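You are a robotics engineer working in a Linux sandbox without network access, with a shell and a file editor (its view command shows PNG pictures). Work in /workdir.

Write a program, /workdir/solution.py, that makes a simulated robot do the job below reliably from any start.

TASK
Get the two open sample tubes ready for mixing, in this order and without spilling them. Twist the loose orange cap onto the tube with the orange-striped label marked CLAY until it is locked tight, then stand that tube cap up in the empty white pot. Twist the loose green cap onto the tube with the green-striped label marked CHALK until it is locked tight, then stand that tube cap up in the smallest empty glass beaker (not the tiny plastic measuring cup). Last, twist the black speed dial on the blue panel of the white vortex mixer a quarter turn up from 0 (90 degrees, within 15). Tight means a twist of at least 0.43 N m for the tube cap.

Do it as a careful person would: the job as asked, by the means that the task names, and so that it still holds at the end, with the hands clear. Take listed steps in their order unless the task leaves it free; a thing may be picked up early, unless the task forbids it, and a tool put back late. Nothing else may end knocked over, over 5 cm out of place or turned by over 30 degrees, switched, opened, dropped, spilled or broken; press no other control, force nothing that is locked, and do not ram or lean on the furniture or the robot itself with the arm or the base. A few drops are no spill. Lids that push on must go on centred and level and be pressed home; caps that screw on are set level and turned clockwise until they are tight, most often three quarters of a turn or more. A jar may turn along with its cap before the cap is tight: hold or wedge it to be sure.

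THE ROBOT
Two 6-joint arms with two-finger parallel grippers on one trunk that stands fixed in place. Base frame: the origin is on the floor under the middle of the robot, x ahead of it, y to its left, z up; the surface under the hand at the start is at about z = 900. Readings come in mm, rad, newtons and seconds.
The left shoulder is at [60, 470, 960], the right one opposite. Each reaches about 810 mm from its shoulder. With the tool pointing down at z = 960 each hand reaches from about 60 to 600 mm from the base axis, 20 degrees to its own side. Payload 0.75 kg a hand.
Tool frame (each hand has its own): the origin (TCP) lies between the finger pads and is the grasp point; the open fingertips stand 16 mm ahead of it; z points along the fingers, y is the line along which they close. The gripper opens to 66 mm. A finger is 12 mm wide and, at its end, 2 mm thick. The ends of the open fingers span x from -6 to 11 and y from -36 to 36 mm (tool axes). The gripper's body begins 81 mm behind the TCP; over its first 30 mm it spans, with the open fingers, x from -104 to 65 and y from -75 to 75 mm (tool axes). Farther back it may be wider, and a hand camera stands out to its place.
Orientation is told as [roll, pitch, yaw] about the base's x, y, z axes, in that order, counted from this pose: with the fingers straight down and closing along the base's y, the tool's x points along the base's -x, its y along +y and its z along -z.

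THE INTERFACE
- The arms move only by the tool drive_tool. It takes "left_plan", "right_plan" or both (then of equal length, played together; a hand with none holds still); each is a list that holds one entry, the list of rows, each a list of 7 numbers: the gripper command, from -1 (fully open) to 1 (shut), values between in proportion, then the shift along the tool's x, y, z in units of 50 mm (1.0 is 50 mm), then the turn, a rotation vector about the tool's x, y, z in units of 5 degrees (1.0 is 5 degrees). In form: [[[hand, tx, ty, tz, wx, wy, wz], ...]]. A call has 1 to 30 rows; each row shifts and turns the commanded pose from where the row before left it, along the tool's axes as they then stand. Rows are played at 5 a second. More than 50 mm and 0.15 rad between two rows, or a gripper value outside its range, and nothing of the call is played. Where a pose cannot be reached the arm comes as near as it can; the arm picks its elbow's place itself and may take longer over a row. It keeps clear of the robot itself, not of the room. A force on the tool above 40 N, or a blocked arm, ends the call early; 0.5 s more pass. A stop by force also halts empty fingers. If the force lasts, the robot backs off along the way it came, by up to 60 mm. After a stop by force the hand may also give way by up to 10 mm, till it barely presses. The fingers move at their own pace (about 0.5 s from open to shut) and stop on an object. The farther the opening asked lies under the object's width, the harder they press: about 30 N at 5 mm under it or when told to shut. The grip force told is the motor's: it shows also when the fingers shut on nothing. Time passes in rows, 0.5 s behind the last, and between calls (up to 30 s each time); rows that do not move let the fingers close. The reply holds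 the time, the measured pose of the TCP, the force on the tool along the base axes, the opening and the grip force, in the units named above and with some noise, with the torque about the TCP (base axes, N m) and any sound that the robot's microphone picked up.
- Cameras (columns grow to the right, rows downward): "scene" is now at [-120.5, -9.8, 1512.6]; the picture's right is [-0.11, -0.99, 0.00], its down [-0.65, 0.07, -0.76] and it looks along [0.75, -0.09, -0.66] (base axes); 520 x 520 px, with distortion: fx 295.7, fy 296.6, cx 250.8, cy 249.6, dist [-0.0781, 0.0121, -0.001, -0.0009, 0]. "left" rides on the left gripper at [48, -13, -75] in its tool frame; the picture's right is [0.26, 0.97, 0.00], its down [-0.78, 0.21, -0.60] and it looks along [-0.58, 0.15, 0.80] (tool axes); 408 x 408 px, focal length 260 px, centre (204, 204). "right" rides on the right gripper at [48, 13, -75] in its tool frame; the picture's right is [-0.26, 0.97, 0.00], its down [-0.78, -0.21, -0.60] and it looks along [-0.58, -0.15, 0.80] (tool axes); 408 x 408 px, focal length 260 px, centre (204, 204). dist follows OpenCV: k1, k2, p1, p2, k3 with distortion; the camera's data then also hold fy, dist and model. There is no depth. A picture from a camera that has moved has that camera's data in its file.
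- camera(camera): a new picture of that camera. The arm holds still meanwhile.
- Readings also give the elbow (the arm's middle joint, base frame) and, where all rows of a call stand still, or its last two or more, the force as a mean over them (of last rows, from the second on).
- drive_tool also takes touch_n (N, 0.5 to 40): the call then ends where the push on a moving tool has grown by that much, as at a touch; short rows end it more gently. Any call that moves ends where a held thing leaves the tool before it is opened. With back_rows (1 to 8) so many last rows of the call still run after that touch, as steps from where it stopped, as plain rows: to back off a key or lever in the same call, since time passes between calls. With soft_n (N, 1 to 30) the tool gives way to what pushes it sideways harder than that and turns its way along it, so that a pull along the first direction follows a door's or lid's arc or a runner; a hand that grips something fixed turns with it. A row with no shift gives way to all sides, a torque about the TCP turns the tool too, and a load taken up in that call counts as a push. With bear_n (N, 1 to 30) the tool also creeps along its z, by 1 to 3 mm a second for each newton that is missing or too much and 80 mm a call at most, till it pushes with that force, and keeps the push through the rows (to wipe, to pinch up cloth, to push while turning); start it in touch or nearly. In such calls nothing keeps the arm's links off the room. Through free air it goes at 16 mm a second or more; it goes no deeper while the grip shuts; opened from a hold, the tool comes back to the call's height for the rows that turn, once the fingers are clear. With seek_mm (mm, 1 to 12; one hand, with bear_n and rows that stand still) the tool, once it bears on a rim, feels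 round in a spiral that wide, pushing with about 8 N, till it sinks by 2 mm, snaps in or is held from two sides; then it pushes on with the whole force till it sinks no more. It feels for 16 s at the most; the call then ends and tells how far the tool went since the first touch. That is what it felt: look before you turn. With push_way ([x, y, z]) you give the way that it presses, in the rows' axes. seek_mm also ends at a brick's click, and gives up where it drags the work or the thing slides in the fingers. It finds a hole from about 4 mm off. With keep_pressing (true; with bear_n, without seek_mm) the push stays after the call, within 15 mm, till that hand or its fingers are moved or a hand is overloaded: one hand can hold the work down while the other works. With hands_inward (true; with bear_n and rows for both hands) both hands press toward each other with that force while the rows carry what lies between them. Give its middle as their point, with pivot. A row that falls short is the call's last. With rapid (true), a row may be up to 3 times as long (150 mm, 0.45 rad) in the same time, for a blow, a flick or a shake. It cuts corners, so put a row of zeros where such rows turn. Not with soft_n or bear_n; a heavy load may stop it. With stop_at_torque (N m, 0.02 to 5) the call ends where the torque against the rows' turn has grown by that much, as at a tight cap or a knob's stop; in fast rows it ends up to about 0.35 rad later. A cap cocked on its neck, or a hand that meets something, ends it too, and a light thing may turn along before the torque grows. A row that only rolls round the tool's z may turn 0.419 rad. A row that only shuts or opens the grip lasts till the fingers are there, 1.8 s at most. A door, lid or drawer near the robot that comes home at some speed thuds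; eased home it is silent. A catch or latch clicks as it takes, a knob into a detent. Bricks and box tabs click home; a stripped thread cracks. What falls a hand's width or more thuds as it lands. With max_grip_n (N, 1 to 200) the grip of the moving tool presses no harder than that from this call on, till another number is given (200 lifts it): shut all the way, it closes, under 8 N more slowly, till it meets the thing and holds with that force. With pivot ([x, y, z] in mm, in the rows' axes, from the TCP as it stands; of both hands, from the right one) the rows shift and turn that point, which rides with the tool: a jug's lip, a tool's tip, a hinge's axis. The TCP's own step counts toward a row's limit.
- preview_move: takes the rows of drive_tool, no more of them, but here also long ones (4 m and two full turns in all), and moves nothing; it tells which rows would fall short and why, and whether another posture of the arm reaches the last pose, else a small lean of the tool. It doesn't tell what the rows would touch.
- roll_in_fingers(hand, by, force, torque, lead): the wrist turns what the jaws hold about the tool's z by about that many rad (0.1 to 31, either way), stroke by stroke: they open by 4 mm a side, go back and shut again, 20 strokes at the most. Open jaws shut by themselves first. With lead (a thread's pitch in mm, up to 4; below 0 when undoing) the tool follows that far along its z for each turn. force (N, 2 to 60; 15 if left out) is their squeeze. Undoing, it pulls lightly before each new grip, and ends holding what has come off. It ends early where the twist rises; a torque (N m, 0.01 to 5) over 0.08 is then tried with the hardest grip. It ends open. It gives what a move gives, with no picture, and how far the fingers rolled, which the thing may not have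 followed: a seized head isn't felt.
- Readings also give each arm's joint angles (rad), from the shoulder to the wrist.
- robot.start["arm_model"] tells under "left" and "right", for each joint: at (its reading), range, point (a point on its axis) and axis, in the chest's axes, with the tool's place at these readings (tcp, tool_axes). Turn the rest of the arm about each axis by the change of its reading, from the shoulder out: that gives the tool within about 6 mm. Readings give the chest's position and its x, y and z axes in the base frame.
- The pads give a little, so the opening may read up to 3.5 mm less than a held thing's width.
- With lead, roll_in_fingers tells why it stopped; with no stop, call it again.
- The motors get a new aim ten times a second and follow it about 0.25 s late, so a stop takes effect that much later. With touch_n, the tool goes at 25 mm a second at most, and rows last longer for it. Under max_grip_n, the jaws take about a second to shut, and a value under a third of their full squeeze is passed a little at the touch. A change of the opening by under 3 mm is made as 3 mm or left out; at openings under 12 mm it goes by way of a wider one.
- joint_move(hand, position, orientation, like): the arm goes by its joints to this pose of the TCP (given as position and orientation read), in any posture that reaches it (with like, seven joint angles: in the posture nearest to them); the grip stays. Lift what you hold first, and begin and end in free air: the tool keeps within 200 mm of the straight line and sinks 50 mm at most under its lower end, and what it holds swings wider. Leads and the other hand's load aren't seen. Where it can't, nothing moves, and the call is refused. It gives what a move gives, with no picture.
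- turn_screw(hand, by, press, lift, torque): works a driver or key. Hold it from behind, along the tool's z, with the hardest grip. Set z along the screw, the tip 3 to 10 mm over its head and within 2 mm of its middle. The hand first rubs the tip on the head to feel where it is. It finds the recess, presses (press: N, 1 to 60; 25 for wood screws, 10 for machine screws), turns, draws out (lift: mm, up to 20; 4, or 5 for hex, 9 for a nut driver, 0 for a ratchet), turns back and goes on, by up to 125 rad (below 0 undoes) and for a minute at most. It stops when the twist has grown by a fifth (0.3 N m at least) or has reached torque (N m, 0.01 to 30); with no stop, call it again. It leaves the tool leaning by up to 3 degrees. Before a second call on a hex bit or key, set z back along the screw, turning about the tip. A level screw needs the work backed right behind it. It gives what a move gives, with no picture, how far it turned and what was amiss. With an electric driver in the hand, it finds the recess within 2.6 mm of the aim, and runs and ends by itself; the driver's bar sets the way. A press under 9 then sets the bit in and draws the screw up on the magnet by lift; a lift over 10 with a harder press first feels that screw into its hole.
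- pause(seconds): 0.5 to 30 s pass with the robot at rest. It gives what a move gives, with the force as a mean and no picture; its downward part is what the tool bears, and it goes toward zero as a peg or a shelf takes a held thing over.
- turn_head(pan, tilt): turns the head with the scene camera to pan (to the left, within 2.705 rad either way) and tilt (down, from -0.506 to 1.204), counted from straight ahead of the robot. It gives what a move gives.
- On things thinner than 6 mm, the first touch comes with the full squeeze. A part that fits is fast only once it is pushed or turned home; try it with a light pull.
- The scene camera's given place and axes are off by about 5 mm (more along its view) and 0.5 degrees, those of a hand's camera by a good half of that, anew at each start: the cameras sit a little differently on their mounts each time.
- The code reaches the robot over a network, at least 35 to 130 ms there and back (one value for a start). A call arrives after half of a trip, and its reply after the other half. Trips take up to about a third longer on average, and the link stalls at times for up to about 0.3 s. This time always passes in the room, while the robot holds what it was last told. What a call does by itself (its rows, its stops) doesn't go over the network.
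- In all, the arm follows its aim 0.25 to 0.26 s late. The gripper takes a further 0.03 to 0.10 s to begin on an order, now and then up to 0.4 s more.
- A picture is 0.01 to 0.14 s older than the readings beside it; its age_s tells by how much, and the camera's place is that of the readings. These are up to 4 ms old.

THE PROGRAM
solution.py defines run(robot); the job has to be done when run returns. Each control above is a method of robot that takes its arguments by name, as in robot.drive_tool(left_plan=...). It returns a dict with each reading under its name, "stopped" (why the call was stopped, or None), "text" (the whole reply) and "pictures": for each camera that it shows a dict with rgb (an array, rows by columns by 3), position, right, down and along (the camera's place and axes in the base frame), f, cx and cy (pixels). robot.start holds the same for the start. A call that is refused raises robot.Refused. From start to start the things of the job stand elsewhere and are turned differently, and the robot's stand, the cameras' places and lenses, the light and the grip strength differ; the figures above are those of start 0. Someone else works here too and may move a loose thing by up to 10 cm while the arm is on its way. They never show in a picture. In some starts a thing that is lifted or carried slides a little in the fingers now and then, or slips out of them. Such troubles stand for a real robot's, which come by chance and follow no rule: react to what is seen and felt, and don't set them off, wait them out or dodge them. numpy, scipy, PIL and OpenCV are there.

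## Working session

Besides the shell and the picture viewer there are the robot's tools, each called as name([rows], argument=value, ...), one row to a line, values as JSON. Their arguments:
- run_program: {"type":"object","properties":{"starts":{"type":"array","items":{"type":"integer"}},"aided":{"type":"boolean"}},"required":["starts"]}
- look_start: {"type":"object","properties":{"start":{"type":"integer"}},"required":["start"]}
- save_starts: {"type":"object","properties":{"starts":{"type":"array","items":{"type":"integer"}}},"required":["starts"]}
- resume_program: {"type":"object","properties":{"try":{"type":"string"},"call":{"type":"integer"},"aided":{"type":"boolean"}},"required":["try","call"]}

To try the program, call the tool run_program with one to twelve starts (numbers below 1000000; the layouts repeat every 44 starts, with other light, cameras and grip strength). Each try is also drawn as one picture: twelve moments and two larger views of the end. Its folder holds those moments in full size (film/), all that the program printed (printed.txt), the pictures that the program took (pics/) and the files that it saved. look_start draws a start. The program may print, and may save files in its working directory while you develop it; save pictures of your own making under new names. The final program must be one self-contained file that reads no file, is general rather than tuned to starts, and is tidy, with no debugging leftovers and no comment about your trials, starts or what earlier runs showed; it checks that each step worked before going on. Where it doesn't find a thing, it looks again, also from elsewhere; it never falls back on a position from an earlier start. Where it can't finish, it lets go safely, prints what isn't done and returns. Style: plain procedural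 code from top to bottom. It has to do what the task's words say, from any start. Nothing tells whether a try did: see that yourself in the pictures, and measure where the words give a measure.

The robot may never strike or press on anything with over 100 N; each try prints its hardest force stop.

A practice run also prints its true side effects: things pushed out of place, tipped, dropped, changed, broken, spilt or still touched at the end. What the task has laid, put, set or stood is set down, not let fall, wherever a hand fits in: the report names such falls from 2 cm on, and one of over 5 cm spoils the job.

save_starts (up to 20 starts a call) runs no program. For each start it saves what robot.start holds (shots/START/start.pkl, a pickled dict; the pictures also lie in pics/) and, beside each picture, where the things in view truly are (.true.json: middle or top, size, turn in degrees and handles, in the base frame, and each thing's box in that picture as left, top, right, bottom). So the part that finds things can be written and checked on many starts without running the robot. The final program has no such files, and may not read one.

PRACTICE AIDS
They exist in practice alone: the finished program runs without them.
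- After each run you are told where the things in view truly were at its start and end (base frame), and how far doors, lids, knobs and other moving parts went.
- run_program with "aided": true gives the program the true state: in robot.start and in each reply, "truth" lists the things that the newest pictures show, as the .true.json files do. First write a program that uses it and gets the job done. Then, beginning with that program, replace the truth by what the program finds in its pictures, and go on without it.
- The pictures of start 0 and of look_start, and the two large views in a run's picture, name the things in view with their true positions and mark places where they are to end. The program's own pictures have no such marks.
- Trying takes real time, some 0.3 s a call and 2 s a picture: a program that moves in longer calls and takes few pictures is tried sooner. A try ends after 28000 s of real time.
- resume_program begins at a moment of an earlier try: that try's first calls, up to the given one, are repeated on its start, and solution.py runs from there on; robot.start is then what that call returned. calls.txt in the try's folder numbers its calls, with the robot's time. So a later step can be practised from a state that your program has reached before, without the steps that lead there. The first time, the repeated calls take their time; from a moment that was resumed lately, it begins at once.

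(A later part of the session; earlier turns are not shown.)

```bash
cd /workdir; cat src/f_steps.py src/y_note.py src/z_run.py; cat exp/dev.py exp/lay.py tools/lg.sh tools/mk.sh tools/vw.py
```

```text
# ---------------------------------------------------------------- taking and putting

WIDTHS = {"cap": (31, 37.5), "tube": (16, 29.5), "capped tube": (30, 37.5), "dial": (21, 29)}


def measure(hand, name, reach, shape=None):
    """Bring a thing's place up to date with a hand's camera; gives its foot."""
    shape = shape or form(name)
    score, foot, _ = fit_shape(look(hand), shape, state["places"][name], reach, rise=1.5)
    if score < SURE[shape]:
        del state["places"][name]
        raise Trouble(f"the {name} isn't where it was")
    state["places"][name] = at_height(foot, TABLE)
    return foot


def holds(hand, name):
    return WIDTHS[form(name)][0] < gap(hand) < WIDTHS[form(name)][1]


def grip(hand, name):
    set_grip(hand, 0)
    note("grip", name, hand, gap(hand))
    if not holds(hand, name):
        raise Trouble(f"the {hand} hand didn't get hold of the {name}")


def release(hand, back=55):
    """Open a hand and draw it back along its fingers."""
    set_grip(hand, OPENING)
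    point, axes = pose(hand)
    move(hand, point - back * axes[:, 2] + 8 * UP, within=6)


def touch_down(hand, target):
    """Lower a hand toward a pose and feel for what bears it there, in short steps."""
    move(hand, target[0] + 6 * UP, target[1], within=2.5, step=10)
    for _ in range(8):
        height = pose(hand)[0][2]
        follow(hand, [(at_height(target[0], height - 3.5), target[1])])
        if pose(hand)[0][2] > height - 1.4:
            note("down", pose(hand)[0] - target[0])
            return
    raise Trouble(f"the {hand} hand finds nothing to stand on")


def close_in(name, stance):
    """Bring an open hand round a thing, measuring it on the way; gives its foot."""
    hand = stance[0]
    go_to(hand, *reach_route(name, stance, state["places"][name])[0])
    move(hand, *reach_route(name, stance, measure(hand, name, 18))[1], within=3)
    foot = measure(hand, name, 6)
    move(hand, *reach_route(name, stance, foot)[2])
    return foot


def carry(hand, name, route, trail):
    """Move a held thing through poses, which are added to its trail."""
    for target in route:
        trail.append(pose(hand))
        move(hand, *target, within=2.5, step=20)
        note("carried", name, gap(hand))
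        if not holds(hand, name):
            raise Trouble(f"the {name} slipped out of the fingers")


def give_up(hand, name, trail):
    """Take a held thing back the way it came and let go; forget where a lost thing was."""
    if trail and holds(hand, name):
        for target in trail[:0:-1]:
            move(hand, *target, within=3, step=20)
        touch_down(hand, trail[0])
    else:
        state["places"].pop(name, None)
    release(hand)


def shift(name, stance, spot):
    """Carry a thing low over the table to a spot."""
    hand, trail = stance[0], []
    foot = close_in(name, stance)
    try:
        grip(hand, name)
        carry(hand, name, [grasp_pose(name, stance, end, lift=15) for end in (foot, spot)], trail)
        touch_down(hand, grasp_pose(name, stance, spot))
    except Trouble:
        give_up(hand, name, trail)
        raise
    release(hand)
    rise(hand)
    settle(name, spot)


def settle(name, place):
    """Note where the robot itself has put a thing."""
    state["places"][name] = place
    state["looks"].pop(name, None)


def prepare(plan, *names):
    """Survey and plan a step, first carrying things to where the plan wants them."""
    for _ in range(4):
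        survey()
        errand, *stances = plan(*names)
        note("stances", errand, stances)
        if not errand:
            return stances
        shift(*errand)
    raise Trouble(f"found no good place for the {names[0]}")


# ---------------------------------------------------------------- capping

CAP_AHEAD = 18.5        # from the TCP to the lower edge of a held cap
FIRST_ROLL, LAST_ROLL = -2.75, 2.85
TIGHT = 0.56            # N m as read, which includes about 0.09 of the wrist's friction


def roll_by(hand, angle, pace, **options):
    """Turn a hand clockwise about its fingers' axis; gives why it was stopped."""
    count = min(int(abs(angle) / pace) + 1, 30)
    row = [state["grip"][hand], 0, 0, 0, 0, 0, np.degrees(angle / count) / 5]
    stopped = call("drive_tool", **{hand + "_plan": [[row] * count]}, **options)["stopped"]
    if options:
        slacken(hand)
    return stopped


def twist(hand):
    """The torque with which a hand turns clockwise."""
    return -np.dot(state["reading"][hand + "_ft_torque"], as_read(hand)[2][:, 2])


def over_tube(hand, foot, height, roll):
    """The pose that holds a cap level at a height over a tube's foot, with the wrist rolled to an angle."""
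    point = at_height(foot, TABLE + height + CAP_AHEAD)
    axes = axes_at((hand, 0, np.pi / 2, 0), foot)
    return point, axes @ turn_z(roll + state["errors"][hand]["joints"][5] - posture(hand, point, axes)[5])


def wrist_roll(hand):
    return as_read(hand)[0][5]


def hold_tube(tube, stance, capper):
    """Grip a tube from the side, while the capping hand watches it from above."""
    holder = stance[0]
    go_to(holder, *hold_pose(stance, measure(capper, tube, 18), 65, 12))
    foot = measure(capper, tube, 6)
    note("picture", look(holder))
    move(holder, *hold_pose(stance, foot, 25), within=2)
    move(holder, *hold_pose(stance, foot), within=1.2)
    note("picture", look(holder))
    set_grip(holder, 0)
    note("grip", tube, gap(holder))
    if not 20 < gap(holder) < 29:
        raise Trouble(f"the {holder} hand didn't get hold of the {tube}")
    return foot


def seen_at(hand, shape, guess, reach):
    """Place and axis of something right before a hand's camera."""
    score, foot, axis = fit_shape(look(hand), shape, guess, reach, rise=0.6 * reach)
    if score < SURE[shape]:
        raise Trouble(f"can't make out the {shape}")
    return foot, axis


def seat_cap(cap, capper, holder, foot):
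    """Steer a held cap onto a held tube by the holding hand's camera."""
    foot, axis = seen_at(holder, "rim", foot, 4)
    rim = foot + RIM * axis
    guess, reach = pose(capper)[0] - CAP_AHEAD * UP, 8
    for height in (5, 2.5, -11) * 4:
        start, axes = pose(capper)
        if not holds(capper, cap):
            raise Trouble(f"the {cap} slipped out of the fingers")
        place, cap_axis = seen_at(holder, "cap from below", guess, reach)
        note("offset", place - rim, cap_axis - axis, start - place, gap(capper))
        if place[2] < rim[2] - 3.5:
            return
        follow(capper, line((start, axes), (start + rim - place + height * UP, axes), 4))
        guess, reach = place + pose(capper)[0] - start, 4
    raise Trouble(f"the {cap} won't go over the tube's mouth")


def wind_back(hand, name):
    """Take a new grip on a cap, wound back for more twisting."""
    set_grip(hand, 46)
    roll_by(hand, FIRST_ROLL + 1 - wrist_roll(hand), 0.4)
    grip(hand, name)


def run_down(cap, capper):
    """Spin a seated cap down its thread until it resists."""
    for _ in range(3):
        stopped = roll_by(capper, LAST_ROLL - wrist_roll(capper), 0.17, bear_n=4, stop_at_torque=0.14)
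        note("run", stopped, wrist_roll(capper), twist(capper), pose(capper)[0], gap(capper))
        if stopped:
            return
        wind_back(capper, cap)
    raise Trouble(f"the {cap} turns without catching its thread")


def tighten(cap, capper, holder):
    """Hold the tube deep in the fingers and twist its cap in small steps until it is tight."""
    set_grip(holder, 40)
    point, axes = pose(holder)
    move(holder, point + 14 * unit(at_height(axes[:, 2], 0)), axes, within=2)
    set_grip(holder, 0)
    note("deep", gap(holder))
    for step in range(24):
        if wrist_roll(capper) > LAST_ROLL:
            wind_back(capper, cap)
        roll_by(capper, np.clip((TIGHT - twist(capper)) / 1.5, 0.04, 0.15), 0.04, bear_n=10 + step // 2)
        note("tight", wrist_roll(capper), twist(capper), gap(capper), gap(holder), pose(capper)[0])
        if twist(capper) >= TIGHT:
            return
    raise Trouble(f"the {cap} doesn't get tight")


def screw_on(tube, cap):
    """Twist a cap onto a tube with one hand while the other holds the tube."""
    hold, fetch = prepare(plan_capping, tube, cap)
    holder, capper, trail, foot = hold[0], other(hold[0]), [], state["places"][tube]
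    if fetch:
        cap_foot = close_in(cap, fetch)
    try:
        if fetch:
            grip(capper, cap)
            carry(capper, cap, [reach_route(cap, fetch, cap_foot + 15 * UP)[0]], trail)
            home = joints(capper)
        swing(capper, posture(capper, *watch_pose(capper, foot)))
        try:
            foot = hold_tube(tube, hold, capper)
            swing(capper, posture(capper, *over_tube(capper, foot, RIM + 45, FIRST_ROLL)))
            note("friction", twist(capper), gap(capper))
            move(capper, *over_tube(capper, foot, RIM + 12 if fetch else CAP_SEAT, FIRST_ROLL), within=2)
            if fetch:
                seat_cap(cap, capper, holder, foot)
                state["capped"].add(tube)
                state["done"].add(cap)
                del state["places"][cap], trail[:]
                settle(tube, at_height(foot, TABLE))
            else:
                grip(capper, cap)
            run_down(cap, capper)
            tighten(cap, capper, holder)
        finally:
            if not trail:
                set_grip(capper, OPENING)
            move(capper, at_height(pose(capper)[0], max(pose(capper)[0][2], TABLE + RIM + 65)), within=8)
            set_grip(holder, OPENING)
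            if holder not in state["parked"]:
                move(holder, *hold_pose(hold, foot, 65, 12), within=8)
                swing(capper, posture(capper, *watch_pose(capper, foot)))
                note("picture", look(capper))
                rise(holder)
                park(holder)
    except Trouble:
        if trail:
            if holds(capper, cap):
                swing(capper, home)
            give_up(capper, cap, trail)
        raise


# ---------------------------------------------------------------- standing a tube in a vessel

def stand_in(tube, vessel):
    """Carry a capped tube to a vessel and stand it on the vessel's floor."""
    take, lift, put = prepare(plan_delivery, tube, vessel)
    hand, trail = put[0], []
    go_to(hand, *deliver_route(tube, put, vessel, state["places"][vessel])[0])
    move(hand, *deliver_route(tube, put, vessel, measure(hand, vessel, 18))[1], within=3)
    target = at_height(measure(hand, vessel, 6), TABLE)
    rise(hand)
    foot = close_in(tube, take)
    _, above, down, _ = deliver_route(tube, put, vessel, target)
    try:
        grip(hand, tube)
        note("picture", look(hand))
        carry(hand, tube, [grasp_pose(tube, take, foot, lift=lift), grasp_pose(tube, put, target, lift=lift), above], trail)
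        fit_shape(look(hand), "rim of " + vessel, target, 6, rise=1.5)
        trail.append(above)
        for depth in (18, 32):
            follow(hand, line(pose(hand), (above[0] - depth * UP, above[1]), 8))
        note("entered", pose(hand)[0] - above[0])
        if pose(hand)[0][2] > above[0][2] - 26:
            raise Trouble(f"the {tube} doesn't go into the {vessel}")
        touch_down(hand, down)
    except Trouble:
        give_up(hand, tube, trail)
        raise
    release(hand, 45)
    score, cap, _ = fit_shape(look(hand), "cap", target + (CAP_SEAT + 4) * UP, 22, rise=4, lean=0.08)
    rise(hand)
    if score < SURE["cap"]:
        del state["places"][tube]
        raise Trouble(f"the {tube} isn't seen standing in the {vessel}")
    settle(tube, at_height(cap, TABLE + 5))
    state["done"] |= {tube, vessel}


# ---------------------------------------------------------------- the dial

def read_dial(hand, place, reach):
    """The dial's place as a hand measures it, and how far its pointer has turned clockwise from the top."""
    view = look(hand)
    score, face, _ = fit_shape(view, "dial", place + DIAL_HEIGHT * UP, reach, axis=-PANEL[2])
    if score < SURE["dial"]:
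        del state["places"]["dial"]
        raise Trouble("the dial isn't where it was")
    angles = np.radians(np.arange(-90, 270))
    rays = np.c_[-np.sin(angles), np.cos(angles)] @ PANEL[:2]
    light = sample(np.exp(view["grey"]), project(view, face + np.arange(5, 11.1, 0.5)[:, None, None] * rays)).mean(0)
    angle = angles[np.convolve(np.tile(light, 3), np.hanning(21), "same")[360:720].argmax()]
    note("pointer", np.degrees(angle))
    return face - DIAL_HEIGHT * UP, angle


def set_dial():
    """Twist the dial until its pointer shows a quarter turn."""
    survey()
    angle = 0.0
    for _ in range(6):
        stance, stroke = plan_dial(DIAL_TURN - angle)
        note("stances", stance, stroke)
        hand, place = stance[0], state["places"]["dial"]
        park(other(hand))
        go_to(hand, *dial_pose(stance, place, 120))
        place, _ = read_dial(hand, place, 18)
        move(hand, *dial_pose(stance, place, 45), within=3)
        place, angle = read_dial(hand, place, 6)
        stroke = np.clip(DIAL_TURN - angle, min(stroke, 0) - 0.1, max(stroke, 0) + 0.1)
        move(hand, *dial_pose(stance, place))
        try:
            grip(hand, "dial")
            follow(hand, [dial_pose(stance, place, 0, share * stroke) for share in np.linspace(0, 1, 20)[1:]])
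        finally:
            release(hand, 45)
        _, angle = read_dial(hand, place, 6)
        rise(hand)
        if abs(angle - DIAL_TURN) < 0.12:
            return
    raise Trouble("the dial doesn't come to a quarter turn")
def note(*a): pass
# ---------------------------------------------------------------- the job

def attempt(step, *arguments):
    """Run a step; gives whether it worked."""
    try:
        step(*arguments)
        return True
    except Trouble as trouble:
        print(f"{step.__name__}: {trouble}")
        return False


def stand_clear(hand):
    if hand not in state["parked"]:
        set_grip(hand, OPENING)
        attempt(rise, hand)
        park(hand)


def run(robot):
    state.update(robot=robot, reading=robot.start, places={}, looks={}, capped=set(), done=set(), parked=set(),
                 grip=dict.fromkeys(HANDS, -1.0), way={hand: np.zeros(6) for hand in HANDS},
                 errors={hand: {kind: 0 * doubt for kind, doubt in DOUBTS.items()} for hand in HANDS})
    call("turn_head", pan=0, tilt=0.75)
    for hand in HANDS:
        set_grip(hand, OPENING)
    steps = [("the arms aren't calibrated", calibrate)]
    for tube, cap, vessel in JOBS:
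        steps += [(f"the {cap} isn't tight on the {tube}", screw_on, tube, cap),
                  (f"the {tube} doesn't stand in the {vessel}", stand_in, tube, vessel)]
    steps.append(("the dial isn't set", set_dial))
    failures = 0
    while steps and failures < 5:
        if attempt(*steps[0][1:]):
            steps, failures = steps[1:], 0
        else:
            failures += 1
        for hand in HANDS:
            attempt(stand_clear, hand)
    print("Not done: " + "; ".join(step[0] for step in steps) if steps else "Done.")
import os, traceback
_run, _n = run, [0]
def _fmt(x):
    if isinstance(x, dict): return ''
    if isinstance(x, np.ndarray): return np.array2string(x, precision=3 if abs(x).max() <= 1 else 1, suppress_small=True, separator=',', max_line_width=999).replace(' ', '').replace('\n', '')
    if isinstance(x, (float, np.floating)): return '%.2f' % x
    if isinstance(x, (tuple, list)): return '(' + ' '.join(map(_fmt, x)) + ')'
    return str(x)[:90]
_views = []
def note(kind, *a):
    tag = ''
    views = [x for x in a if isinstance(x, dict)]
    if views:
        v = views[0]; _n[0] += 1; tag = '#%d' % _n[0]
        im = np.clip(np.exp(v['colours']) - 12, 0, 255).astype(np.uint8)[..., ::-1].copy()
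        _views.append((_n[0], kind, [x for x in a if not isinstance(x, dict)], dict({k: x for k, x in v.items() if k not in ('colours', 'grey', 'open')}, rgb=im[..., ::-1].copy(), open=v['open'].astype(np.uint8)), {k: x for k, x in state['reading'].items() if k not in ('pictures', 'text')}))
        if kind == 'measure':
            for p in outline(v, SHAPES[a[0]], a[3][None], a[4][None]).reshape(-1, 2)[::2]:
                if 0 <= p[0] < 407 and 0 <= p[1] < 407: im[int(round(p[1])), int(round(p[0]))] = (0, 0, 255)
        if kind == 'survey':
            for nm, p in state['places'].items(): cv2.drawMarker(im, tuple(int(x) for x in project(v, p)), (0, 0, 255), 0, 6)
            a = [nm[:5] + _fmt(np.round(p[:2])) for nm, p in state['places'].items()]
        os.makedirs('dbg', exist_ok=True); cv2.imwrite('dbg/%d.png' % _n[0], im)
    with open('dbg.txt', 'a') as f: f.write('%d/%.0f %s%s %s\n' % (state['robot'].count, state['reading']['clock'], kind, tag, ' '.join(map(_fmt, a))))
class Counter:
    def __init__(s, r): s.r, s.start, s.Refused, s.count, s.log = r, r.start, r.Refused, 0, []
    def __getattr__(s, n):
        def f(**k):
            r = getattr(s.r, n)(**k); s.count += 1
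            s.log.append((n, k, {a: b for a, b in r.items() if a != 'pictures'}))
            if n != 'camera':
                x = [l for l in r['text'].split('\n') if l and not l.startswith(('left_', 'right_', 'chest', 'head', 'clock')) and 'joints allow' not in l]
                if x or r['stopped']: note('reply', n, r['stopped'], *x)
            return r
        return f
def attempt(step, *arguments):
    if step not in (stand_clear, rise):
        note('STEP', step.__name__, arguments)
        pickle.dump({k: v for k, v in state.items() if k not in ('robot', 'reading')}, open('state_%d.pkl' % state['robot'].count, 'wb'))
    try:
        step(*arguments); return True
    except (Trouble, state['robot'].Refused) as trouble:
        note('TROUBLE', step.__name__, str(trouble)); print(step.__name__, str(trouble)[:150]); return False
_follow, _moves = follow, []
def follow(hand, poses, **o):
    q0, w0, p0 = joints(hand), state['way'][hand].copy(), pose(hand)
    r = _follow(hand, poses, **o)
    _moves.append((state['robot'].count, hand, p0, poses[-1], pose(hand), w0, state['way'][hand].copy(), q0, len(poses), r))
    return r
def run(robot):
    c = Counter(robot)
    try: _run(c)
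    except Exception: note('CRASH'); print(traceback.format_exc()[-900:])
    finally: pickle.dump(_views, open('views.pkl', 'wb')); pickle.dump(_moves, open('moves.pkl', 'wb')); pickle.dump(c.log, open('log.pkl', 'wb'))
LAY={0: {'tubes': [[493.0, -131.0], [461.0, -23.0]], 'pot': [605.0, -74.0], 'beaker': [681.0, 67.0], 'dial': [593.0, 158.0], 'green': [350.0, 70.0], 'orange': [350.0, -90.0], 'shift': [0.0, 0.0]}, 1: {'tubes': [[402.0, -116.0], [430.0, 287.0]], 'pot': [569.0, -108.0], 'beaker': [622.0, 103.0], 'dial': [593.0, 208.0], 'green': [350.0, 120.0], 'orange': [350.0, -40.0], 'shift': [0.0, 50.0]}, 2: {'tubes': [[454.0, -370.0], [413.0, 16.0]], 'pot': [676.0, -140.0], 'beaker': [518.0, -136.0], 'dial': [593.0, 58.0], 'green': [350.0, -30.0], 'orange': [350.0, -190.0], 'shift': [0.0, -100.0]}, 3: {'tubes': [[373.0, -249.0], [491.0, 26.0]], 'pot': [550.0, -182.0], 'beaker': [655.0, -79.0], 'dial': [593.0, 158.0], 'green': [350.0, 70.0], 'orange': [350.0, -90.0], 'shift': [0.0, 0.0]}, 4: {'tubes': [[453.0, -184.0], [453.0, 151.0]], 'pot': [652.0, -65.0], 'beaker': [649.0, 59.0], 'dial': [643.0, 208.0], 'green': [400.0, 120.0], 'orange': [400.0, -40.0], 'shift': [50.0, 50.0]}, 5: {'tubes': [[423.0, -36.0], [434.0, 65.0]], 'pot': [606.0, -153.0], 'beaker': [599.0, 59.0], 'dial': [593.0, 158.0], 'green': [350.0, 70.0], 'orange': [350.0, -90.0], 'shift': [0.0, 0.0]}, 6: {'tubes': [[379.0, -247.0], [458.0, 222.0]], 'pot': [525.0, -118.0], 'beaker': [587.0, 33.0], 'dial': [593.0, 158.0], 'green': [350.0, 70.0], 'orange': [350.0, -90.0], 'shift': [0.0, 0.0]}, 7: {'tubes': [[453.0, -147.0], [454.0, 275.0]], 'pot': [560.0, 2.0], 'beaker': [650.0, 48.0], 'dial': [593.0, 258.0], 'green': [350.0, 170.0], 'orange': [350.0, 10.0], 'shift': [0.0, 100.0]}, 8: {'tubes': [[476.0, -193.0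], [509.0, 168.0]], 'pot': [592.0, -172.0], 'beaker': [539.0, 21.0], 'dial': [593.0, 158.0], 'green': [350.0, 70.0], 'orange': [350.0, -90.0], 'shift': [0.0, 0.0]}, 9: {'tubes': [[417.0, -249.0], [355.0, 197.0]], 'pot': [554.0, -111.0], 'beaker': [623.0, -10.0], 'dial': [593.0, 158.0], 'green': [350.0, 70.0], 'orange': [350.0, -90.0], 'shift': [0.0, 0.0]}, 10: {'tubes': [[522.0, -289.0], [426.0, 75.0]], 'pot': [706.0, -129.0], 'beaker': [611.0, -28.0], 'dial': [643.0, 108.0], 'green': [400.0, 20.0], 'orange': [400.0, -140.0], 'shift': [50.0, -50.0]}, 11: {'tubes': [[410.0, -19.0], [462.0, 118.0]], 'pot': [527.0, -189.0], 'beaker': [662.0, -92.0], 'dial': [593.0, 158.0], 'green': [350.0, 70.0], 'orange': [350.0, -90.0], 'shift': [0.0, 0.0]}, 12: {'tubes': [[469.0, 14.0], [359.0, 153.0]], 'pot': [647.0, -137.0], 'beaker': [585.0, 65.0], 'dial': [593.0, 158.0], 'green': [350.0, 70.0], 'orange': [350.0, -90.0], 'shift': [0.0, 0.0]}, 13: {'tubes': [[430.0, -158.0], [420.0, 232.0]], 'pot': [654.0, -76.0], 'beaker': [533.0, 130.0], 'dial': [593.0, 208.0], 'green': [350.0, 120.0], 'orange': [350.0, -40.0], 'shift': [0.0, 50.0]}, 14: {'tubes': [[498.0, -236.0], [454.0, -127.0]], 'pot': [575.0, -201.0], 'beaker': [673.0, -68.0], 'dial': [593.0, 58.0], 'green': [350.0, -30.0], 'orange': [350.0, -190.0], 'shift': [0.0, -100.0]}, 15: {'tubes': [[473.0, -113.0], [502.0, 57.0]], 'pot': [571.0, -28.0], 'beaker': [660.0, -52.0], 'dial': [593.0, 158.0], 'green': [350.0, 70.0], 'orange': [350.0, -90.0], 'shift': [0.0, 0.0]}, 16: {'tubes': [[418.0, -272.0], [373.0, 170.0]], 'pot': [667.0, -136.0], 'beaker': [599.0, -9.0], 'dial': [593.0, 108.0], 'green': [350.0, 20.0], 'orange': [350.0, -140.0], 'shift': [0.0, -50.0]}, 17: {'tubes': [[378.0, -227.0], [495.0, 98.0]], 'pot': [663.0, -110.0],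 'beaker': [517.0, -104.0], 'dial': [593.0, 158.0], 'green': [350.0, 70.0], 'orange': [350.0, -90.0], 'shift': [0.0, 0.0]}, 18: {'tubes': [[490.0, -264.0], [411.0, 125.0]], 'pot': [583.0, -284.0], 'beaker': [667.0, -145.0], 'dial': [593.0, 58.0], 'green': [350.0, -30.0], 'orange': [350.0, -190.0], 'shift': [0.0, -100.0]}, 19: {'tubes': [[414.0, -123.0], [468.0, 217.0]], 'pot': [526.0, -146.0], 'beaker': [645.0, -52.0], 'dial': [593.0, 158.0], 'green': [350.0, 70.0], 'orange': [350.0, -90.0], 'shift': [0.0, 0.0]}, 20: {'tubes': [[484.0, -35.0], [378.0, 219.0]], 'pot': [568.0, -188.0], 'beaker': [626.0, 56.0], 'dial': [593.0, 158.0], 'green': [350.0, 70.0], 'orange': [350.0, -90.0], 'shift': [0.0, 0.0]}, 21: {'tubes': [[376.0, -195.0], [468.0, -7.0]], 'pot': [633.0, -142.0], 'beaker': [575.0, 10.0], 'dial': [593.0, 158.0], 'green': [350.0, 70.0], 'orange': [350.0, -90.0], 'shift': [0.0, 0.0]}, 22: {'tubes': [[469.0, 92.0], [481.0, 256.0]], 'pot': [524.0, -9.0], 'beaker': [670.0, 101.0], 'dial': [593.0, 358.0], 'green': [350.0, 270.0], 'orange': [350.0, 110.0], 'shift': [0.0, 200.0]}, 23: {'tubes': [[509.0, 85.0], [556.0, 277.0]], 'pot': [592.0, -13.0], 'beaker': [712.0, 125.0], 'dial': [643.0, 308.0], 'green': [400.0, 220.0], 'orange': [400.0, 60.0], 'shift': [50.0, 150.0]}, 24: {'tubes': [[452.0, -87.0], [433.0, 244.0]], 'pot': [560.0, 5.0], 'beaker': [676.0, 120.0], 'dial': [593.0, 258.0], 'green': [350.0, 170.0], 'orange': [350.0, 10.0], 'shift': [0.0, 100.0]}, 25: {'tubes': [[381.0, -126.0], [418.0, 325.0]], 'pot': [560.0, -27.0], 'beaker': [710.0, 134.0], 'dial': [593.0, 258.0], 'green': [350.0, 170.0], 'orange': [350.0, 10.0], 'shift': [0.0, 100.0]}, 26: {'tubes': [[405.0, -62.0], [339.0, 199.0]], 'pot': [625.0, -106.0], 'beaker': [548.0, 63.0], 'dial': [593.0, 158.0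], 'green': [350.0, 70.0], 'orange': [350.0, -90.0], 'shift': [0.0, 0.0]}, 27: {'tubes': [[492.0, -221.0], [494.0, 195.0]], 'pot': [597.0, -171.0], 'beaker': [605.0, 23.0], 'dial': [643.0, 108.0], 'green': [400.0, 20.0], 'orange': [400.0, -140.0], 'shift': [50.0, -50.0]}, 28: {'tubes': [[445.0, -193.0], [453.0, -125.0]], 'pot': [565.0, -172.0], 'beaker': [668.0, -113.0], 'dial': [593.0, 58.0], 'green': [350.0, -30.0], 'orange': [350.0, -190.0], 'shift': [0.0, -100.0]}, 29: {'tubes': [[379.0, -135.0], [423.0, -42.0]], 'pot': [519.0, -154.0], 'beaker': [670.0, -118.0], 'dial': [593.0, 58.0], 'green': [350.0, -30.0], 'orange': [350.0, -190.0], 'shift': [0.0, -100.0]}, 30: {'tubes': [[304.0, -185.0], [360.0, -40.0]], 'pot': [539.0, -261.0], 'beaker': [671.0, -154.0], 'dial': [593.0, 108.0], 'green': [350.0, 20.0], 'orange': [350.0, -140.0], 'shift': [0.0, -50.0]}, 31: {'tubes': [[432.0, -66.0], [425.0, 164.0]], 'pot': [693.0, -145.0], 'beaker': [568.0, -92.0], 'dial': [643.0, 108.0], 'green': [400.0, 20.0], 'orange': [400.0, -140.0], 'shift': [50.0, -50.0]}, 32: {'tubes': [[340.0, -31.0], [484.0, 49.0]], 'pot': [510.0, -28.0], 'beaker': [666.0, -67.0], 'dial': [593.0, 158.0], 'green': [350.0, 70.0], 'orange': [350.0, -90.0], 'shift': [0.0, 0.0]}, 33: {'tubes': [[422.0, -234.0], [381.0, 120.0]], 'pot': [520.0, -37.0], 'beaker': [673.0, 68.0], 'dial': [593.0, 158.0], 'green': [350.0, 70.0], 'orange': [350.0, -90.0], 'shift': [0.0, 0.0]}, 34: {'tubes': [[344.0, -165.0], [447.0, 51.0]], 'pot': [643.0, -142.0], 'beaker': [595.0, -13.0], 'dial': [593.0, 158.0], 'green': [350.0, 70.0], 'orange': [350.0, -90.0], 'shift': [0.0, 0.0]}, 35: {'tubes': [[503.0, -167.0], [452.0, -104.0]], 'pot': [631.0, -251.0], 'beaker': [657.0, -160.0], 'dial': [593.0, 58.0], 'green': [350.0, -30.0], 'orange':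 [350.0, -190.0], 'shift': [0.0, -100.0]}, 36: {'tubes': [[383.0, -246.0], [470.0, 232.0]], 'pot': [579.0, -197.0], 'beaker': [596.0, 50.0], 'dial': [593.0, 158.0], 'green': [350.0, 70.0], 'orange': [350.0, -90.0], 'shift': [0.0, 0.0]}, 37: {'tubes': [[480.0, -240.0], [478.0, -71.0]], 'pot': [750.0, -206.0], 'beaker': [615.0, -84.0], 'dial': [643.0, 108.0], 'green': [400.0, 20.0], 'orange': [400.0, -140.0], 'shift': [50.0, -50.0]}, 38: {'tubes': [[375.0, 49.0], [470.0, 111.0]], 'pot': [564.0, -133.0], 'beaker': [577.0, 12.0], 'dial': [593.0, 208.0], 'green': [350.0, 120.0], 'orange': [350.0, -40.0], 'shift': [0.0, 50.0]}, 39: {'tubes': [[511.0, -253.0], [486.0, -74.0]], 'pot': [623.0, -297.0], 'beaker': [713.0, -156.0], 'dial': [643.0, 8.0], 'green': [400.0, -80.0], 'orange': [400.0, -240.0], 'shift': [50.0, -150.0]}, 40: {'tubes': [[362.0, -133.0], [400.0, -57.0]], 'pot': [527.0, -318.0], 'beaker': [657.0, -130.0], 'dial': [593.0, 58.0], 'green': [350.0, -30.0], 'orange': [350.0, -190.0], 'shift': [0.0, -100.0]}, 41: {'tubes': [[409.0, -18.0], [357.0, 39.0]], 'pot': [569.0, 7.0], 'beaker': [670.0, -74.0], 'dial': [593.0, 208.0], 'green': [350.0, 120.0], 'orange': [350.0, -40.0], 'shift': [0.0, 50.0]}, 42: {'tubes': [[367.0, -187.0], [405.0, 175.0]], 'pot': [591.0, -64.0], 'beaker': [564.0, 92.0], 'dial': [593.0, 208.0], 'green': [350.0, 120.0], 'orange': [350.0, -40.0], 'shift': [0.0, 50.0]}, 43: {'tubes': [[456.0, -26.0], [420.0, 176.0]], 'pot': [668.0, 149.0], 'beaker': [536.0, 150.0], 'dial': [593.0, 358.0], 'green': [350.0, 270.0], 'orange': [350.0, 110.0], 'shift': [0.0, 200.0]}}
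#!/bin/bash
# lg.sh run from to : compact log
awk -F/ -v a=${2:-0} -v b=${3:-99999} '$1>=a && $1<=b' /workdir/runs/$1/dbg.txt | grep -v -E " (same .* (1.00|0.9[0-9])$|lead |plan |carried )" | sed -E 's/(measure#[0-9]+ .* [0-9.-]+ \[[^]]*\] \[[^]]*\]) \[[^]]*\]$/\1/; s/,(1\.|0\.99[0-9]*)\]/]/; s/stopped in row ([0-9]+) \(([a-z]+) hand\): the torque grew[^)]*$/torque stop \1/' | cut -c1-${W:-150}
#!/bin/bash
# mk.sh exp/dev.py : dev build (all parts + harness + experiment); mk.sh : plain build (notes still in)
cd /workdir
(for f in src/[0-9a-z]_*.py; do cat $f; [ $f != src/z_run.py ] && echo && echo; done) > solution.py
if [ -n "$1" ]; then (echo; echo "import pickle"; cat "$@") >> solution.py; fi
python3 -m py_compile solution.py && echo built
import sys,pickle,glob,cv2,numpy as np,time
sys.path.insert(0,'/workdir'); sys.path.insert(0,'/workdir/dev')
import importlib.util,subprocess,types
S=types.ModuleType('S'); exec(compile(''.join(open(f).read()+'\n\n' for f in sorted(glob.glob('/workdir/src/[0-9a-z]_*.py'))),'S','exec'),S.__dict__); sys.modules['S']=S
np.set_printoptions(precision=1,suppress=True,linewidth=180)
def rebuild(v):
    v=dict(v); v['colours']=np.log(v['rgb'].astype(np.float32)+12); v['grey']=v['colours'].mean(2); v['open']=v['open'].astype(np.float32); return v
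def views(pattern,kind=None,shape=None):
    for d in sorted(sum((glob.glob('/workdir/runs/'+p) for p in pattern.split()),[])):
        try: L=pickle.load(open(d+'/views.pkl','rb'))
        except Exception: continue
        for n,k,a,v,rd in L:
            if (kind is None or k in kind) and (shape is None or (a and a[0]==shape)): yield d.split('/')[-1],n,a,rebuild(v),rd
def draw(v,shape=None,foot=None,tip=None,text='',axis=None):
    im=v['rgb'][...,::-1].copy()
    if shape is not None:
        f,ax=S.apparent(v,np.r_[foot,tip][None],S.UP if axis is None else axis)
        for p in S.outline(v,S.SHAPES[shape] if isinstance(shape,str) else shape,f,ax).reshape(-1,2):
            if 0<=p[0]<407 and 0<=p[1]<407: im[int(round(p[1])),int(round(p[0]))]=(255,0,255)
    cv2.putText(im,text,(3,12),0,.45,(0,0,255),1); return im
def grid(ims,cols,out='/workdir/tmp/a.png',scale=1):
    ims=[cv2.resize(i,None,fx=scale,fy=scale,interpolation=cv2.INTER_CUBIC if scale>1 else cv2.INTER_AREA) for i in ims]
    while len(ims)%cols: ims.append(ims[0]*0)
    cv2.imwrite(out,np.vstack([np.hstack(ims[i:i+cols]) for i in range(0,len(ims),cols)]))
```

```bash
cd /workdir; W=170 tools/lg.sh 033_start1003 | grep -v -E " (survey|same|confirm)" | sed -n 20,220p
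```

```text
28/58 measure#20 cap  0.92 [342.3,-189.8,896.6] [-0.001,0.003]
28/58 measure#21 cap  0.92 [339.,-30.5,898.6] [-0.011,0.022]
30/62 measure#22 cap  0.93 [346.5,-201.9,892.3] [0.004,-0.001]
30/62 measure#23 cap  0.94 [345.9,-41.5,892.3] [-0.007,0.001]
32/66 measure#24 cap  0.93 [348.9,-194.8,891.] [-0.004,0.017]
32/66 measure#25 cap  0.91 [346.5,-35.3,892.5] [0.006,0.016]
34/69 measure#26 cap  0.90 [345.7,-194.5,893.7] [0.01,0.028]
34/69 measure#27 cap  0.89 [344.2,-40.5,896.4] [0.005,0.048]
36/74 measure#28 cap  0.91 [360.2,-200.3,896.7] [0.019,-0.01]
36/74 measure#29 cap  0.93 [356.1,-39.1,894.1] [0.014,0.008]
38/79 measure#30 cap  0.89 [354.4,-204.7,893.2] [0.033,-0.]
38/79 measure#31 cap  0.88 [350.4,-46.1,892.2] [0.04,0.025]
40/84 measure#32 cap  0.92 [347.1,-191.7,895.1] [0.009,0.002]
40/84 measure#33 cap  0.91 [342.5,-33.6,896.7] [-0.008,0.026]
42/88 measure#34 cap  0.91 [346.4,-199.3,895.] [-0.01,-0.016]
42/88 measure#35 cap  0.93 [341.9,-38.3,894.] [-0.007,0.005]
43/94 calibration (([1.5,0.2,0.6,-1.2,1.,1.1] [2.8,3.2,0.1] [0.099,-0.649,0.008] [2.2,-0.2,-0.4]) ([1.2,0.1,0.2,-0.5,-2.3,1.5] [6.,3.8,0.1] [-1.,-0.,0.] [4.5,1.7,-3.2])) 
43/94 STEP screw_on (CLAY tube orange cap)
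49/113 measure#36 pot  0.78 [633.7,-242.3,903.3] [0.005,-0.003]
59/146 measure#37 tube  0.59 [508.2,-159.3,899.7] [0.001,-0.]
63/151 measure#38 tube  0.53 [452.7,-98.7,902.3] [0.01,0.007]
67/158 measure#39 beaker  0.35 [662.9,-151.2,902.2] [-0.025,-0.005]
68/165 stances (CLAY tube (right 0.55 0.90 3.14) [325.,-100.,900.]) ((left 0.00 0.08 0.00) (right 0.00 1.57 0.00))
71/173 measure#41 tube  0.70 [508.7,-159.3,899.8] [-0.011,-0.003]
73/175 measure#42 tube  0.61 [509.1,-158.5,898.9] [-0.01,0.003]
76/180 grip CLAY tube right 26.40
84/189 down [0.5,0.7,-1.2]
91/199 stances None ((left 0.00 0.08 0.00) (right 0.00 1.57 -0.50))
94/205 measure#44 cap  0.92 [356.4,-183.8,899.2] [-0.002,-0.002]
96/207 measure#45 cap  0.92 [356.5,-183.5,898.8] [-0.001,0.001]
98/210 grip orange cap right 34.50
102/215 measure#46 tube  0.59 [324.4,-101.7,899.9] [-0.021,-0.007]
103/215 reply drive_tool None left hand out of reach, approached as far as the arm can: row 12 (row 12: the arm can't ta
103/219 swing left None [-0.9,-0.2,1.9,-0.1,0.,0.1] [-1.1,-0.2,2.,-0.,-0.8,0.]
107/224 picture#47 
114/239 down [-0.007,0.502,-0.281]
117/244 TROUBLE screw_on the robot refused: it found no way there; nothing moved
120/249 STEP screw_on (CLAY tube orange cap)
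122/249 stances None ((left 0.00 0.08 0.00) (right 0.00 1.57 -0.50))
125/255 measure#49 cap  0.92 [356.5,-183.5,899.2] [-0.002,-0.001]
127/258 measure#50 cap  0.91 [356.6,-182.9,898.7] [-0.002,0.001]
129/261 grip orange cap right 34.50
133/266 measure#51 tube  0.60 [324.4,-101.5,899.8] [-0.022,-0.007]
136/274 measure#52 tube  0.60 [324.3,-101.3,899.8] [-0.021,-0.007]
137/274 picture#53 
140/278 picture#54 
141/280 grip CLAY tube 24.90
142/285 friction -0.02 34.50
144/286 measure#55 rim  0.52 [324.4,-101.,897.9] [-0.009,0.003]
145/286 measure#56 cap from below  0.55 [322.6,-102.3,1023.] [-0.001,-0.002]
145/286 offset [-0.8,-1.6,15.2] [0.008,-0.005,0.] [1.1,1.3,17.2] 34.50
147/289 measure#57 cap from below  0.59 [323.5,-101.1,1015.1] [-0.003,-0.001]
147/289 offset [0.1,-0.4,7.3] [0.006,-0.004,0.] [0.9,1.7,15.8] 34.50
149/291 measure#58 cap from below  0.58 [324.1,-101.5,1012.8] [-0.008,-0.001]
149/291 offset [0.7,-0.8,5.] [0.002,-0.003,0.] [0.6,2.3,14.8] 34.50
151/293 measure#59 cap from below  0.61 [325.2,-101.4,1011.9] [-0.005,0.001]
151/293 offset [1.9,-0.7,4.1] [0.004,-0.002,0.] [-0.1,2.4,13.9] 34.50
153/294 measure#60 cap from below  0.59 [324.5,-101.9,1012.1] [-0.016,-0.005]
153/294 offset [1.1,-1.2,4.3] [-0.007,-0.008,-0.] [-0.1,2.6,13.9] 34.50
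155/296 measure#61 cap from below  0.56 [324.3,-101.9,1012.1] [-0.011,0.]
155/296 offset [0.9,-1.1,4.2] [-0.001,-0.003,-0.] [-0.2,2.7,13.8] 34.50
156/296 reply drive_tool stopped in row 5 (right hand): the force on the tool passed its limit at 40 N (the reading stops so far: 1, the hardest at 40 N stopped in row 5 
157/298 measure#62 cap from below  0.57 [325.6,-100.8,1011.5] [-0.003,0.009]
157/298 offset [2.2,-0.,3.7] [0.007,0.006,0.] [-0.4,2.3,14.] 34.50
158/298 reply drive_tool None stops so far: 1, the hardest at 40 N
159/300 measure#63 cap from below  0.58 [323.9,-100.3,1017.2] [-0.006,0.001]
159/300 offset [0.5,0.5,9.3] [0.003,-0.002,0.] [-0.2,1.5,14.2] 34.50
160/300 reply drive_tool None stops so far: 1, the hardest at 40 N
161/302 measure#64 cap from below  0.58 [323.8,-99.4,1014.4] [-0.003,0.001]
161/302 offset [0.4,1.4,6.6] [0.007,-0.002,0.] [-0.2,1.6,14.9] 34.50
162/302 reply drive_tool None stops so far: 1, the hardest at 40 N
163/305 measure#65 cap from below  0.53 [323.5,-100.5,1012.2] [-0.003,-0.008]
163/305 offset [0.2,0.2,4.4] [0.006,-0.01,0.] [-0.7,1.4,13.9] 34.50
164/305 reply drive_tool None stops so far: 1, the hardest at 40 N
165/307 measure#66 cap from below  0.54 [323.5,-100.7,1012.5] [-0.005,-0.006]
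165/307 offset [0.2,0.1,4.6] [0.004,-0.009,0.] [-0.8,1.5,13.6] 34.50
166/307 reply drive_tool None stops so far: 1, the hardest at 40 N
167/308 measure#67 cap from below  0.54 [323.7,-100.7,1012.8] [-0.013,-0.01]
167/308 offset [0.4,0.,4.9] [-0.004,-0.013,-0.] [-1.,1.5,13.4] 34.50
168/308 reply drive_tool stopped in row 4 (right hand): the force on the tool passed its limit at 40 N (the reading stops so far: 2, the hardest at 40 N stopped in row 4 
169/310 reply drive_tool None stops so far: 2, the hardest at 40 N
170/312 reply drive_tool None stops so far: 2, the hardest at 40 N
171/313 reply drive_tool None stops so far: 2, the hardest at 40 N
172/314 reply drive_tool None stops so far: 2, the hardest at 40 N
173/319 picture#68 
174/319 reply drive_tool None stops so far: 2, the hardest at 40 N
175/323 reply drive_tool None stops so far: 2, the hardest at 40 N
176/327 reply drive_tool None stops so far: 2, the hardest at 40 N
177/329 reply drive_tool None stops so far: 2, the hardest at 40 N
178/332 reply drive_tool None stops so far: 2, the hardest at 40 N
179/333 reply drive_tool None stops so far: 2, the hardest at 40 N
180/334 reply drive_tool None stops so far: 2, the hardest at 40 N
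180/335 down [0.383,0.421,0.02]
181/335 reply drive_tool None stops so far: 2, the hardest at 40 N
182/337 reply drive_tool None stops so far: 2, the hardest at 40 N
182/338 TROUBLE screw_on the orange cap won't go over the tube's mouth
183/338 reply drive_tool None stops so far: 2, the hardest at 40 N
184/339 reply drive_tool None stops so far: 2, the hardest at 40 N
185/341 reply drive_tool None stops so far: 2, the hardest at 40 N
185/344 STEP screw_on (CLAY tube orange cap)
187/344 stances None ((left 0.00 0.08 0.00) (right 0.00 1.57 -0.50))
188/344 reply drive_tool None stops so far: 2, the hardest at 40 N
189/348 reply drive_tool None stops so far: 2, the hardest at 40 N
190/350 measure#70 cap  0.93 [357.4,-183.2,899.3] [-0.003,0.]
191/350 reply drive_tool None stops so far: 2, the hardest at 40 N
192/352 measure#71 cap  0.92 [357.7,-182.6,898.8] [0.,-0.002]
193/352 reply drive_tool None stops so far: 2, the hardest at 40 N
194/354 reply drive_tool None stops so far: 2, the hardest at 40 N
195/355 reply drive_tool None stops so far: 2, the hardest at 40 N
196/356 reply drive_tool None stops so far: 2, the hardest at 40 N
196/357 grip orange cap right 34.20
197/357 reply drive_tool None stops so far: 2, the hardest at 40 N
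198/359 reply drive_tool None stops so far: 2, the hardest at 40 N
199/361 measure#72 tube  0.58 [325.,-103.3,900.] [-0.017,0.]
200/361 reply drive_tool None stops so far: 2, the hardest at 40 N
201/366 reply drive_tool None stops so far: 2, the hardest at 40 N
202/369 measure#73 tube  0.57 [324.5,-103.4,900.2] [-0.015,0.001]
203/369 picture#74 
204/369 reply drive_tool None stops so far: 2, the hardest at 40 N
205/371 reply drive_tool None stops so far: 2, the hardest at 40 N
206/372 reply drive_tool None stops so far: 2, the hardest at 40 N
207/373 reply drive_tool None stops so far: 2, the hardest at 40 N
208/374 reply drive_tool None stops so far: 2, the hardest at 40 N
209/375 reply drive_tool None stops so far: 2, the hardest at 40 N
210/376 reply drive_tool None stops so far: 2, the hardest at 40 N
211/376 reply drive_tool None stops so far: 2, the hardest at 40 N
212/377 picture#75 
213/377 reply drive_tool None stops so far: 2, the hardest at 40 N
213/378 grip CLAY tube 24.60
214/378 reply drive_tool None stops so far: 2, the hardest at 40 N
214/384 friction -0.08 34.20
215/384 reply drive_tool None stops so far: 2, the hardest at 40 N
216/385 measure#76 rim  0.51 [326.6,-103.,901.] [-0.015,-0.002]
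217/385 measure#77 cap from below  0.51 [322.6,-106.,1025.] [0.013,0.006]
217/385 offset [-2.3,-2.7,14.] [0.028,0.008,0.] [0.9,2.3,15.9] 34.20
218/385 reply drive_tool None stops so far: 2, the hardest at 40 N
219/388 measure#78 cap from below  0.54 [323.6,-102.7,1017.1] [0.002,-0.001]
219/388 offset [-1.4,0.5,6.1] [0.018,0.001,0.] [0.9,1.9,14.9] 34.20
220/388 reply drive_tool None stops so far: 2, the hardest at 40 N
221/390 measure#79 cap from below  0.59 [325.3,-103.3,1015.8] [-0.005,-0.002]
221/390 offset [0.4,-0.,4.8] [0.01,-0.,0.] [0.8,2.1,15.] 34.20
222/390 reply drive_tool None stops so far: 2, the hardest at 40 N
223/392 measure#80 cap from below  0.36 [327.3,-104.1,1003.9] [0.005,0.006]
223/392 offset [2.4,-0.8,-7.1] [0.02,0.008,0.] [-0.1,2.9,15.6] 34.20
224/392 reply drive_tool stopped in row 26 (right hand): the torque grew by the amount asked; the commanded pose is stops so far: 2, the hardest at 40 N torque stop 26
224/399 run torque stop 26
225/399 reply drive_tool None stops so far: 2, the hardest at 40 N
226/400 reply drive_tool None stops so far: 2, the hardest at 40 N
227/400 reply drive_tool None stops so far: 2, the hardest at 40 N
228/402 reply drive_tool None stops so far: 2, the hardest at 40 N
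228/402 deep 21.30
229/402 reply drive_tool None stops so far: 2, the hardest at 40 N
229/404 tight 1.78 0.60 34.20 21.30 [325.7,-100.,1016.6]
230/404 reply drive_tool None stops so far: 2, the hardest at 40 N
231/405 reply drive_tool None stops so far: 2, the hardest at 40 N
232/407 reply drive_tool None stops so far: 2, the hardest at 40 N
233/409 reply drive_tool None stops so far: 2, the hardest at 40 N
234/410 reply drive_tool None stops so far: 2, the hardest at 40 N
235/414 picture#81 
236/414 reply drive_tool None stops so far: 2, the hardest at 40 N
237/417 reply drive_tool None stops so far: 2, the hardest at 40 N
238/422 reply drive_tool None stops so far: 2, the hardest at 40 N
239/422 reply drive_tool None stops so far: 2, the hardest at 40 N
240/424 reply drive_tool None stops so far: 2, the hardest at 40 N
240/426 STEP stand_in (CLAY tube pot)
242/426 stances None ((right -0.30 0.70 3.14) 106 (right -0.30 0.70 3.14))
243/426 reply drive_tool None stops so far: 2, the hardest at 40 N
244/433 reply drive_tool None stops so far: 2, the hardest at 40 N
245/434 measure#83 pot  0.83 [635.7,-242.6,902.5] [0.007,0.001]
246/434 reply drive_tool None stops so far: 2, the hardest at 40 N
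247/436 measure#84 pot  0.63 [637.8,-241.4,903.2] [-0.006,-0.01]
248/436 reply drive_tool None stops so far: 2, the hardest at 40 N
249/438 reply drive_tool None stops so far: 2, the hardest at 40 N
250/441 reply drive_tool None stops so far: 2, the hardest at 40 N
251/442 measure#85 capped tube  0.76 [325.8,-100.9,898.8] [0.005,0.002]
252/442 reply drive_tool None stops so far: 2, the hardest at 40 N
253/445 measure#86 capped tube  0.75 [326.1,-101.2,897.5] [0.008,0.005]
254/445 reply drive_tool None stops so far: 2, the hardest at 40 N
255/447 reply drive_tool None stops so far: 2, the hardest at 40 N
256/448 reply drive_tool None stops so far: 2, the hardest at 40 N
257/449 reply drive_tool None stops so far: 2, the hardest at 40 N
257/450 grip CLAY tube right 33.90
258/450 picture#87 
259/450 reply drive_tool None stops so far: 2, the hardest at 40 N
260/452 reply drive_tool None stops so far: 2, the hardest at 40 N
261/457 reply drive_tool None stops so far: 2, the hardest at 40 N
262/458 measure#88 rim of pot  0.91 [638.2,-241.7,900.] [0.007,-0.02]
263/458 reply drive_tool None stops so far: 2, the hardest at 40 N
264/460 reply drive_tool None stops so far: 2, the hardest at 40 N
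264/461 entered [-0.4,0.6,-32.6]
265/461 reply drive_tool None stops so far: 2, the hardest at 40 N
266/463 reply drive_tool None stops so far: 2, the hardest at 40 N
267/464 reply drive_tool None stops so far: 2, the hardest at 40 N
267/465 down [0.735,0.91,0.72]
268/465 reply drive_tool None stops so far: 2, the hardest at 40 N
269/467 reply drive_tool None stops so far: 2, the hardest at 40 N
270/468 measure#89 cap  0.63 [645.2,-240.,998.5] [-0.033,-0.017]
271/468 reply drive_tool None stops so far: 2, the hardest at 40 N
272/471 reply drive_tool None stops so far: 2, the hardest at 40 N
273/472 reply drive_tool None stops so far: 2, the hardest at 40 N
273/478 STEP screw_on (CHALK tube green cap)
```

```bash
cd /workdir; sed -i 's/grep -v -E " (same/grep -v -E " (reply [a-z_]* None stops so far|same/' tools/lg.sh; sed -i "s/and 'joints allow' not in l\]/and 'joints allow' not in l and not l.startswith('stops so far')]/" exp/dev.py; W=170 tools/lg.sh 033_start1003 273 | grep -v -E " (survey|same|confirm)" | head -90; python3 - <<'E'
import pickle
L=pickle.load(open('/workdir/runs/033_start1003/log.pkl','rb'))
for i in (102,103,155,156,223,224):
    n,k,r=L[i]
    print(i+1,n,{a:(b if 'plan' not in a else len(b[0])) for a,b in k.items()}); print('   ',[l for l in r['text'].split('\n') if not l.startswith(('left_','right_','chest','head','clock'))])
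E
```

```text
273/478 STEP screw_on (CHALK tube green cap)
275/478 stances (CHALK tube (right 0.30 0.90 3.14) [450.,-150.,900.]) ((left 0.00 0.08 0.00) (right 0.00 1.57 0.00))
278/485 measure#91 tube  0.64 [456.4,-96.6,899.9] [0.009,-0.009]
280/487 measure#92 tube  0.59 [457.5,-96.6,899.6] [-0.016,0.004]
283/491 grip CHALK tube right 26.10
290/498 down [0.45,0.453,0.985]
297/510 stances None ((left 0.00 0.08 0.00) (right 0.00 1.57 0.00))
300/515 measure#94 cap  0.93 [354.5,-24.,899.4] [-0.001,0.001]
302/517 measure#95 cap  0.92 [354.7,-23.9,899.] [0.,0.002]
304/520 grip green cap right 34.50
309/526 measure#96 tube  0.45 [447.4,-152.,900.3] [-0.013,-0.001]
310/526 reply drive_tool None left hand out of reach, approached as far as the arm can: row 13 (row 13: the arm can't ta stops so far: 2, the hardest at 40 N
310/530 swing left None [-0.9,0.1,1.6,-0.2,0.,0.2] [-1.,0.2,1.6,-0.,-0.5,0.]
313/534 measure#97 tube  0.48 [447.6,-152.2,900.3] [-0.018,0.005]
314/534 picture#98 
317/538 picture#99 
318/540 grip CHALK tube 24.60
319/545 friction -0.07 34.50
321/546 measure#100 rim  0.47 [447.7,-155.3,901.2] [-0.005,0.008]
322/546 measure#101 cap from below  0.58 [445.6,-153.2,1020.] [0.011,0.01]
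322/546 offset [-1.6,1.1,8.8] [0.016,0.001,-0.] [1.9,1.3,19.2] 34.50
324/549 measure#102 cap from below  0.56 [446.3,-154.2,1016.9] [0.009,0.007]
324/549 offset [-0.8,0.1,5.7] [0.014,-0.001,-0.] [1.4,1.4,18.8] 34.50
326/551 measure#103 cap from below  0.59 [447.7,-154.6,1015.8] [0.012,0.012]
326/551 offset [0.6,-0.3,4.6] [0.017,0.003,-0.] [1.1,1.6,18.3] 34.50
328/553 measure#104 cap from below  0.34 [448.1,-156.,1007.4] [0.009,0.015]
328/553 offset [1.,-1.7,-3.8] [0.014,0.006,-0.] [-0.1,2.4,17.9] 34.50
329/553 reply drive_tool stopped in row 28 (right hand): the torque grew by the amount asked; the commanded pose is stops so far: 2, the hardest at 40 N torque stop 28
329/560 run torque stop 28
333/564 deep 21.60
334/565 tight 2.14 0.44 34.50 21.60 [445.7,-151.7,1018.9]
335/566 tight 2.21 0.42 34.50 21.30 [445.,-151.1,1018.7]
336/568 tight 2.32 0.33 34.50 20.70 [444.5,-149.5,1018.7]
337/569 tight 2.45 0.59 34.50 20.40 [444.8,-149.2,1018.6]
338/569 reply drive_tool None right hand out of reach, approached as far as the arm can: row 1 (row 1: the arm can't tak stops so far: 2, the hardest at 40 N
344/580 picture#105 
349/592 STEP stand_in (CHALK tube beaker)
351/592 stances None ((right -0.30 0.55 3.14) 87 (right -0.50 0.55 3.14))
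354/600 measure#107 beaker  0.44 [663.9,-150.4,900.6] [-0.014,-0.005]
356/602 measure#108 beaker  0.54 [664.,-149.6,899.4] [-0.007,-0.013]
360/609 measure#109 capped tube  0.79 [446.1,-150.7,899.4] [0.008,0.003]
363/612 measure#110 capped tube  0.91 [446.8,-150.5,898.9] [0.005,0.004]
365/616 grip CHALK tube right 33.60
366/616 picture#111 
369/621 measure#112 rim of beaker  0.63 [664.2,-150.,899.9] [-0.009,-0.006]
371/624 entered [0.4,-0.,-34.5]
376/630 down [0.4,-0.4,-1.6]
379/633 measure#113 cap  0.86 [665.1,-150.8,1002.6] [0.067,-0.024]
382/642 STEP set_dial ()
384/642 stances (left 0.00 0.00 2.35) 1.57
387/649 measure#115 dial  0.57 [586.6,67.4,958.6] [-0.81,0.003,0.586]
387/649 pointer 3.00
389/652 measure#116 dial  0.76 [586.8,67.9,959.2] [-0.806,-0.011,0.592]
389/652 pointer 3.00
393/657 grip dial left 27.60
397/664 measure#117 dial  0.79 [587.5,65.,960.] [-0.809,-0.016,0.588]
397/664 pointer 89.00
103 drive_tool {'left_plan': 17}
    ["left hand out of reach, approached as far as the arm can: row 12 (row 12: the arm can't take that pose from this posture; short by 7.0 mm and 0.035 rad)", "left joints allow a turn about the tool's z of: [4.014, -5.061]"]
104 drive_tool {'left_plan': 1}
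    ["left joints allow a turn about the tool's z of: [4.014, -5.061]"]
156 drive_tool {'right_plan': 5}
    ["right joints allow a turn about the tool's z of: [5.76, -0.175]", 'stops so far: 1, the hardest at 40 N', 'stopped in row 5 (right hand): the force on the tool passed its limit at 40 N (the readings are from after the stop); the commanded pose is now the measured one']
157 camera {'camera': 'left'}
    ['taken']
224 drive_tool {'right_plan': 30, 'bear_n': 4, 'stop_at_torque': 0.14}
    ["right joints allow a turn about the tool's z of: [1.396, -4.712]", 'stops so far: 2, the hardest at 40 N', 'stopped in row 26 (right hand): the torque grew by the amount asked; the commanded pose is now the measured one']
225 drive_tool {'left_plan': 1}
    ["left joints allow a turn about the tool's z of: [2.967, -2.967]", 'stops so far: 2, the hardest at 40 N']
```

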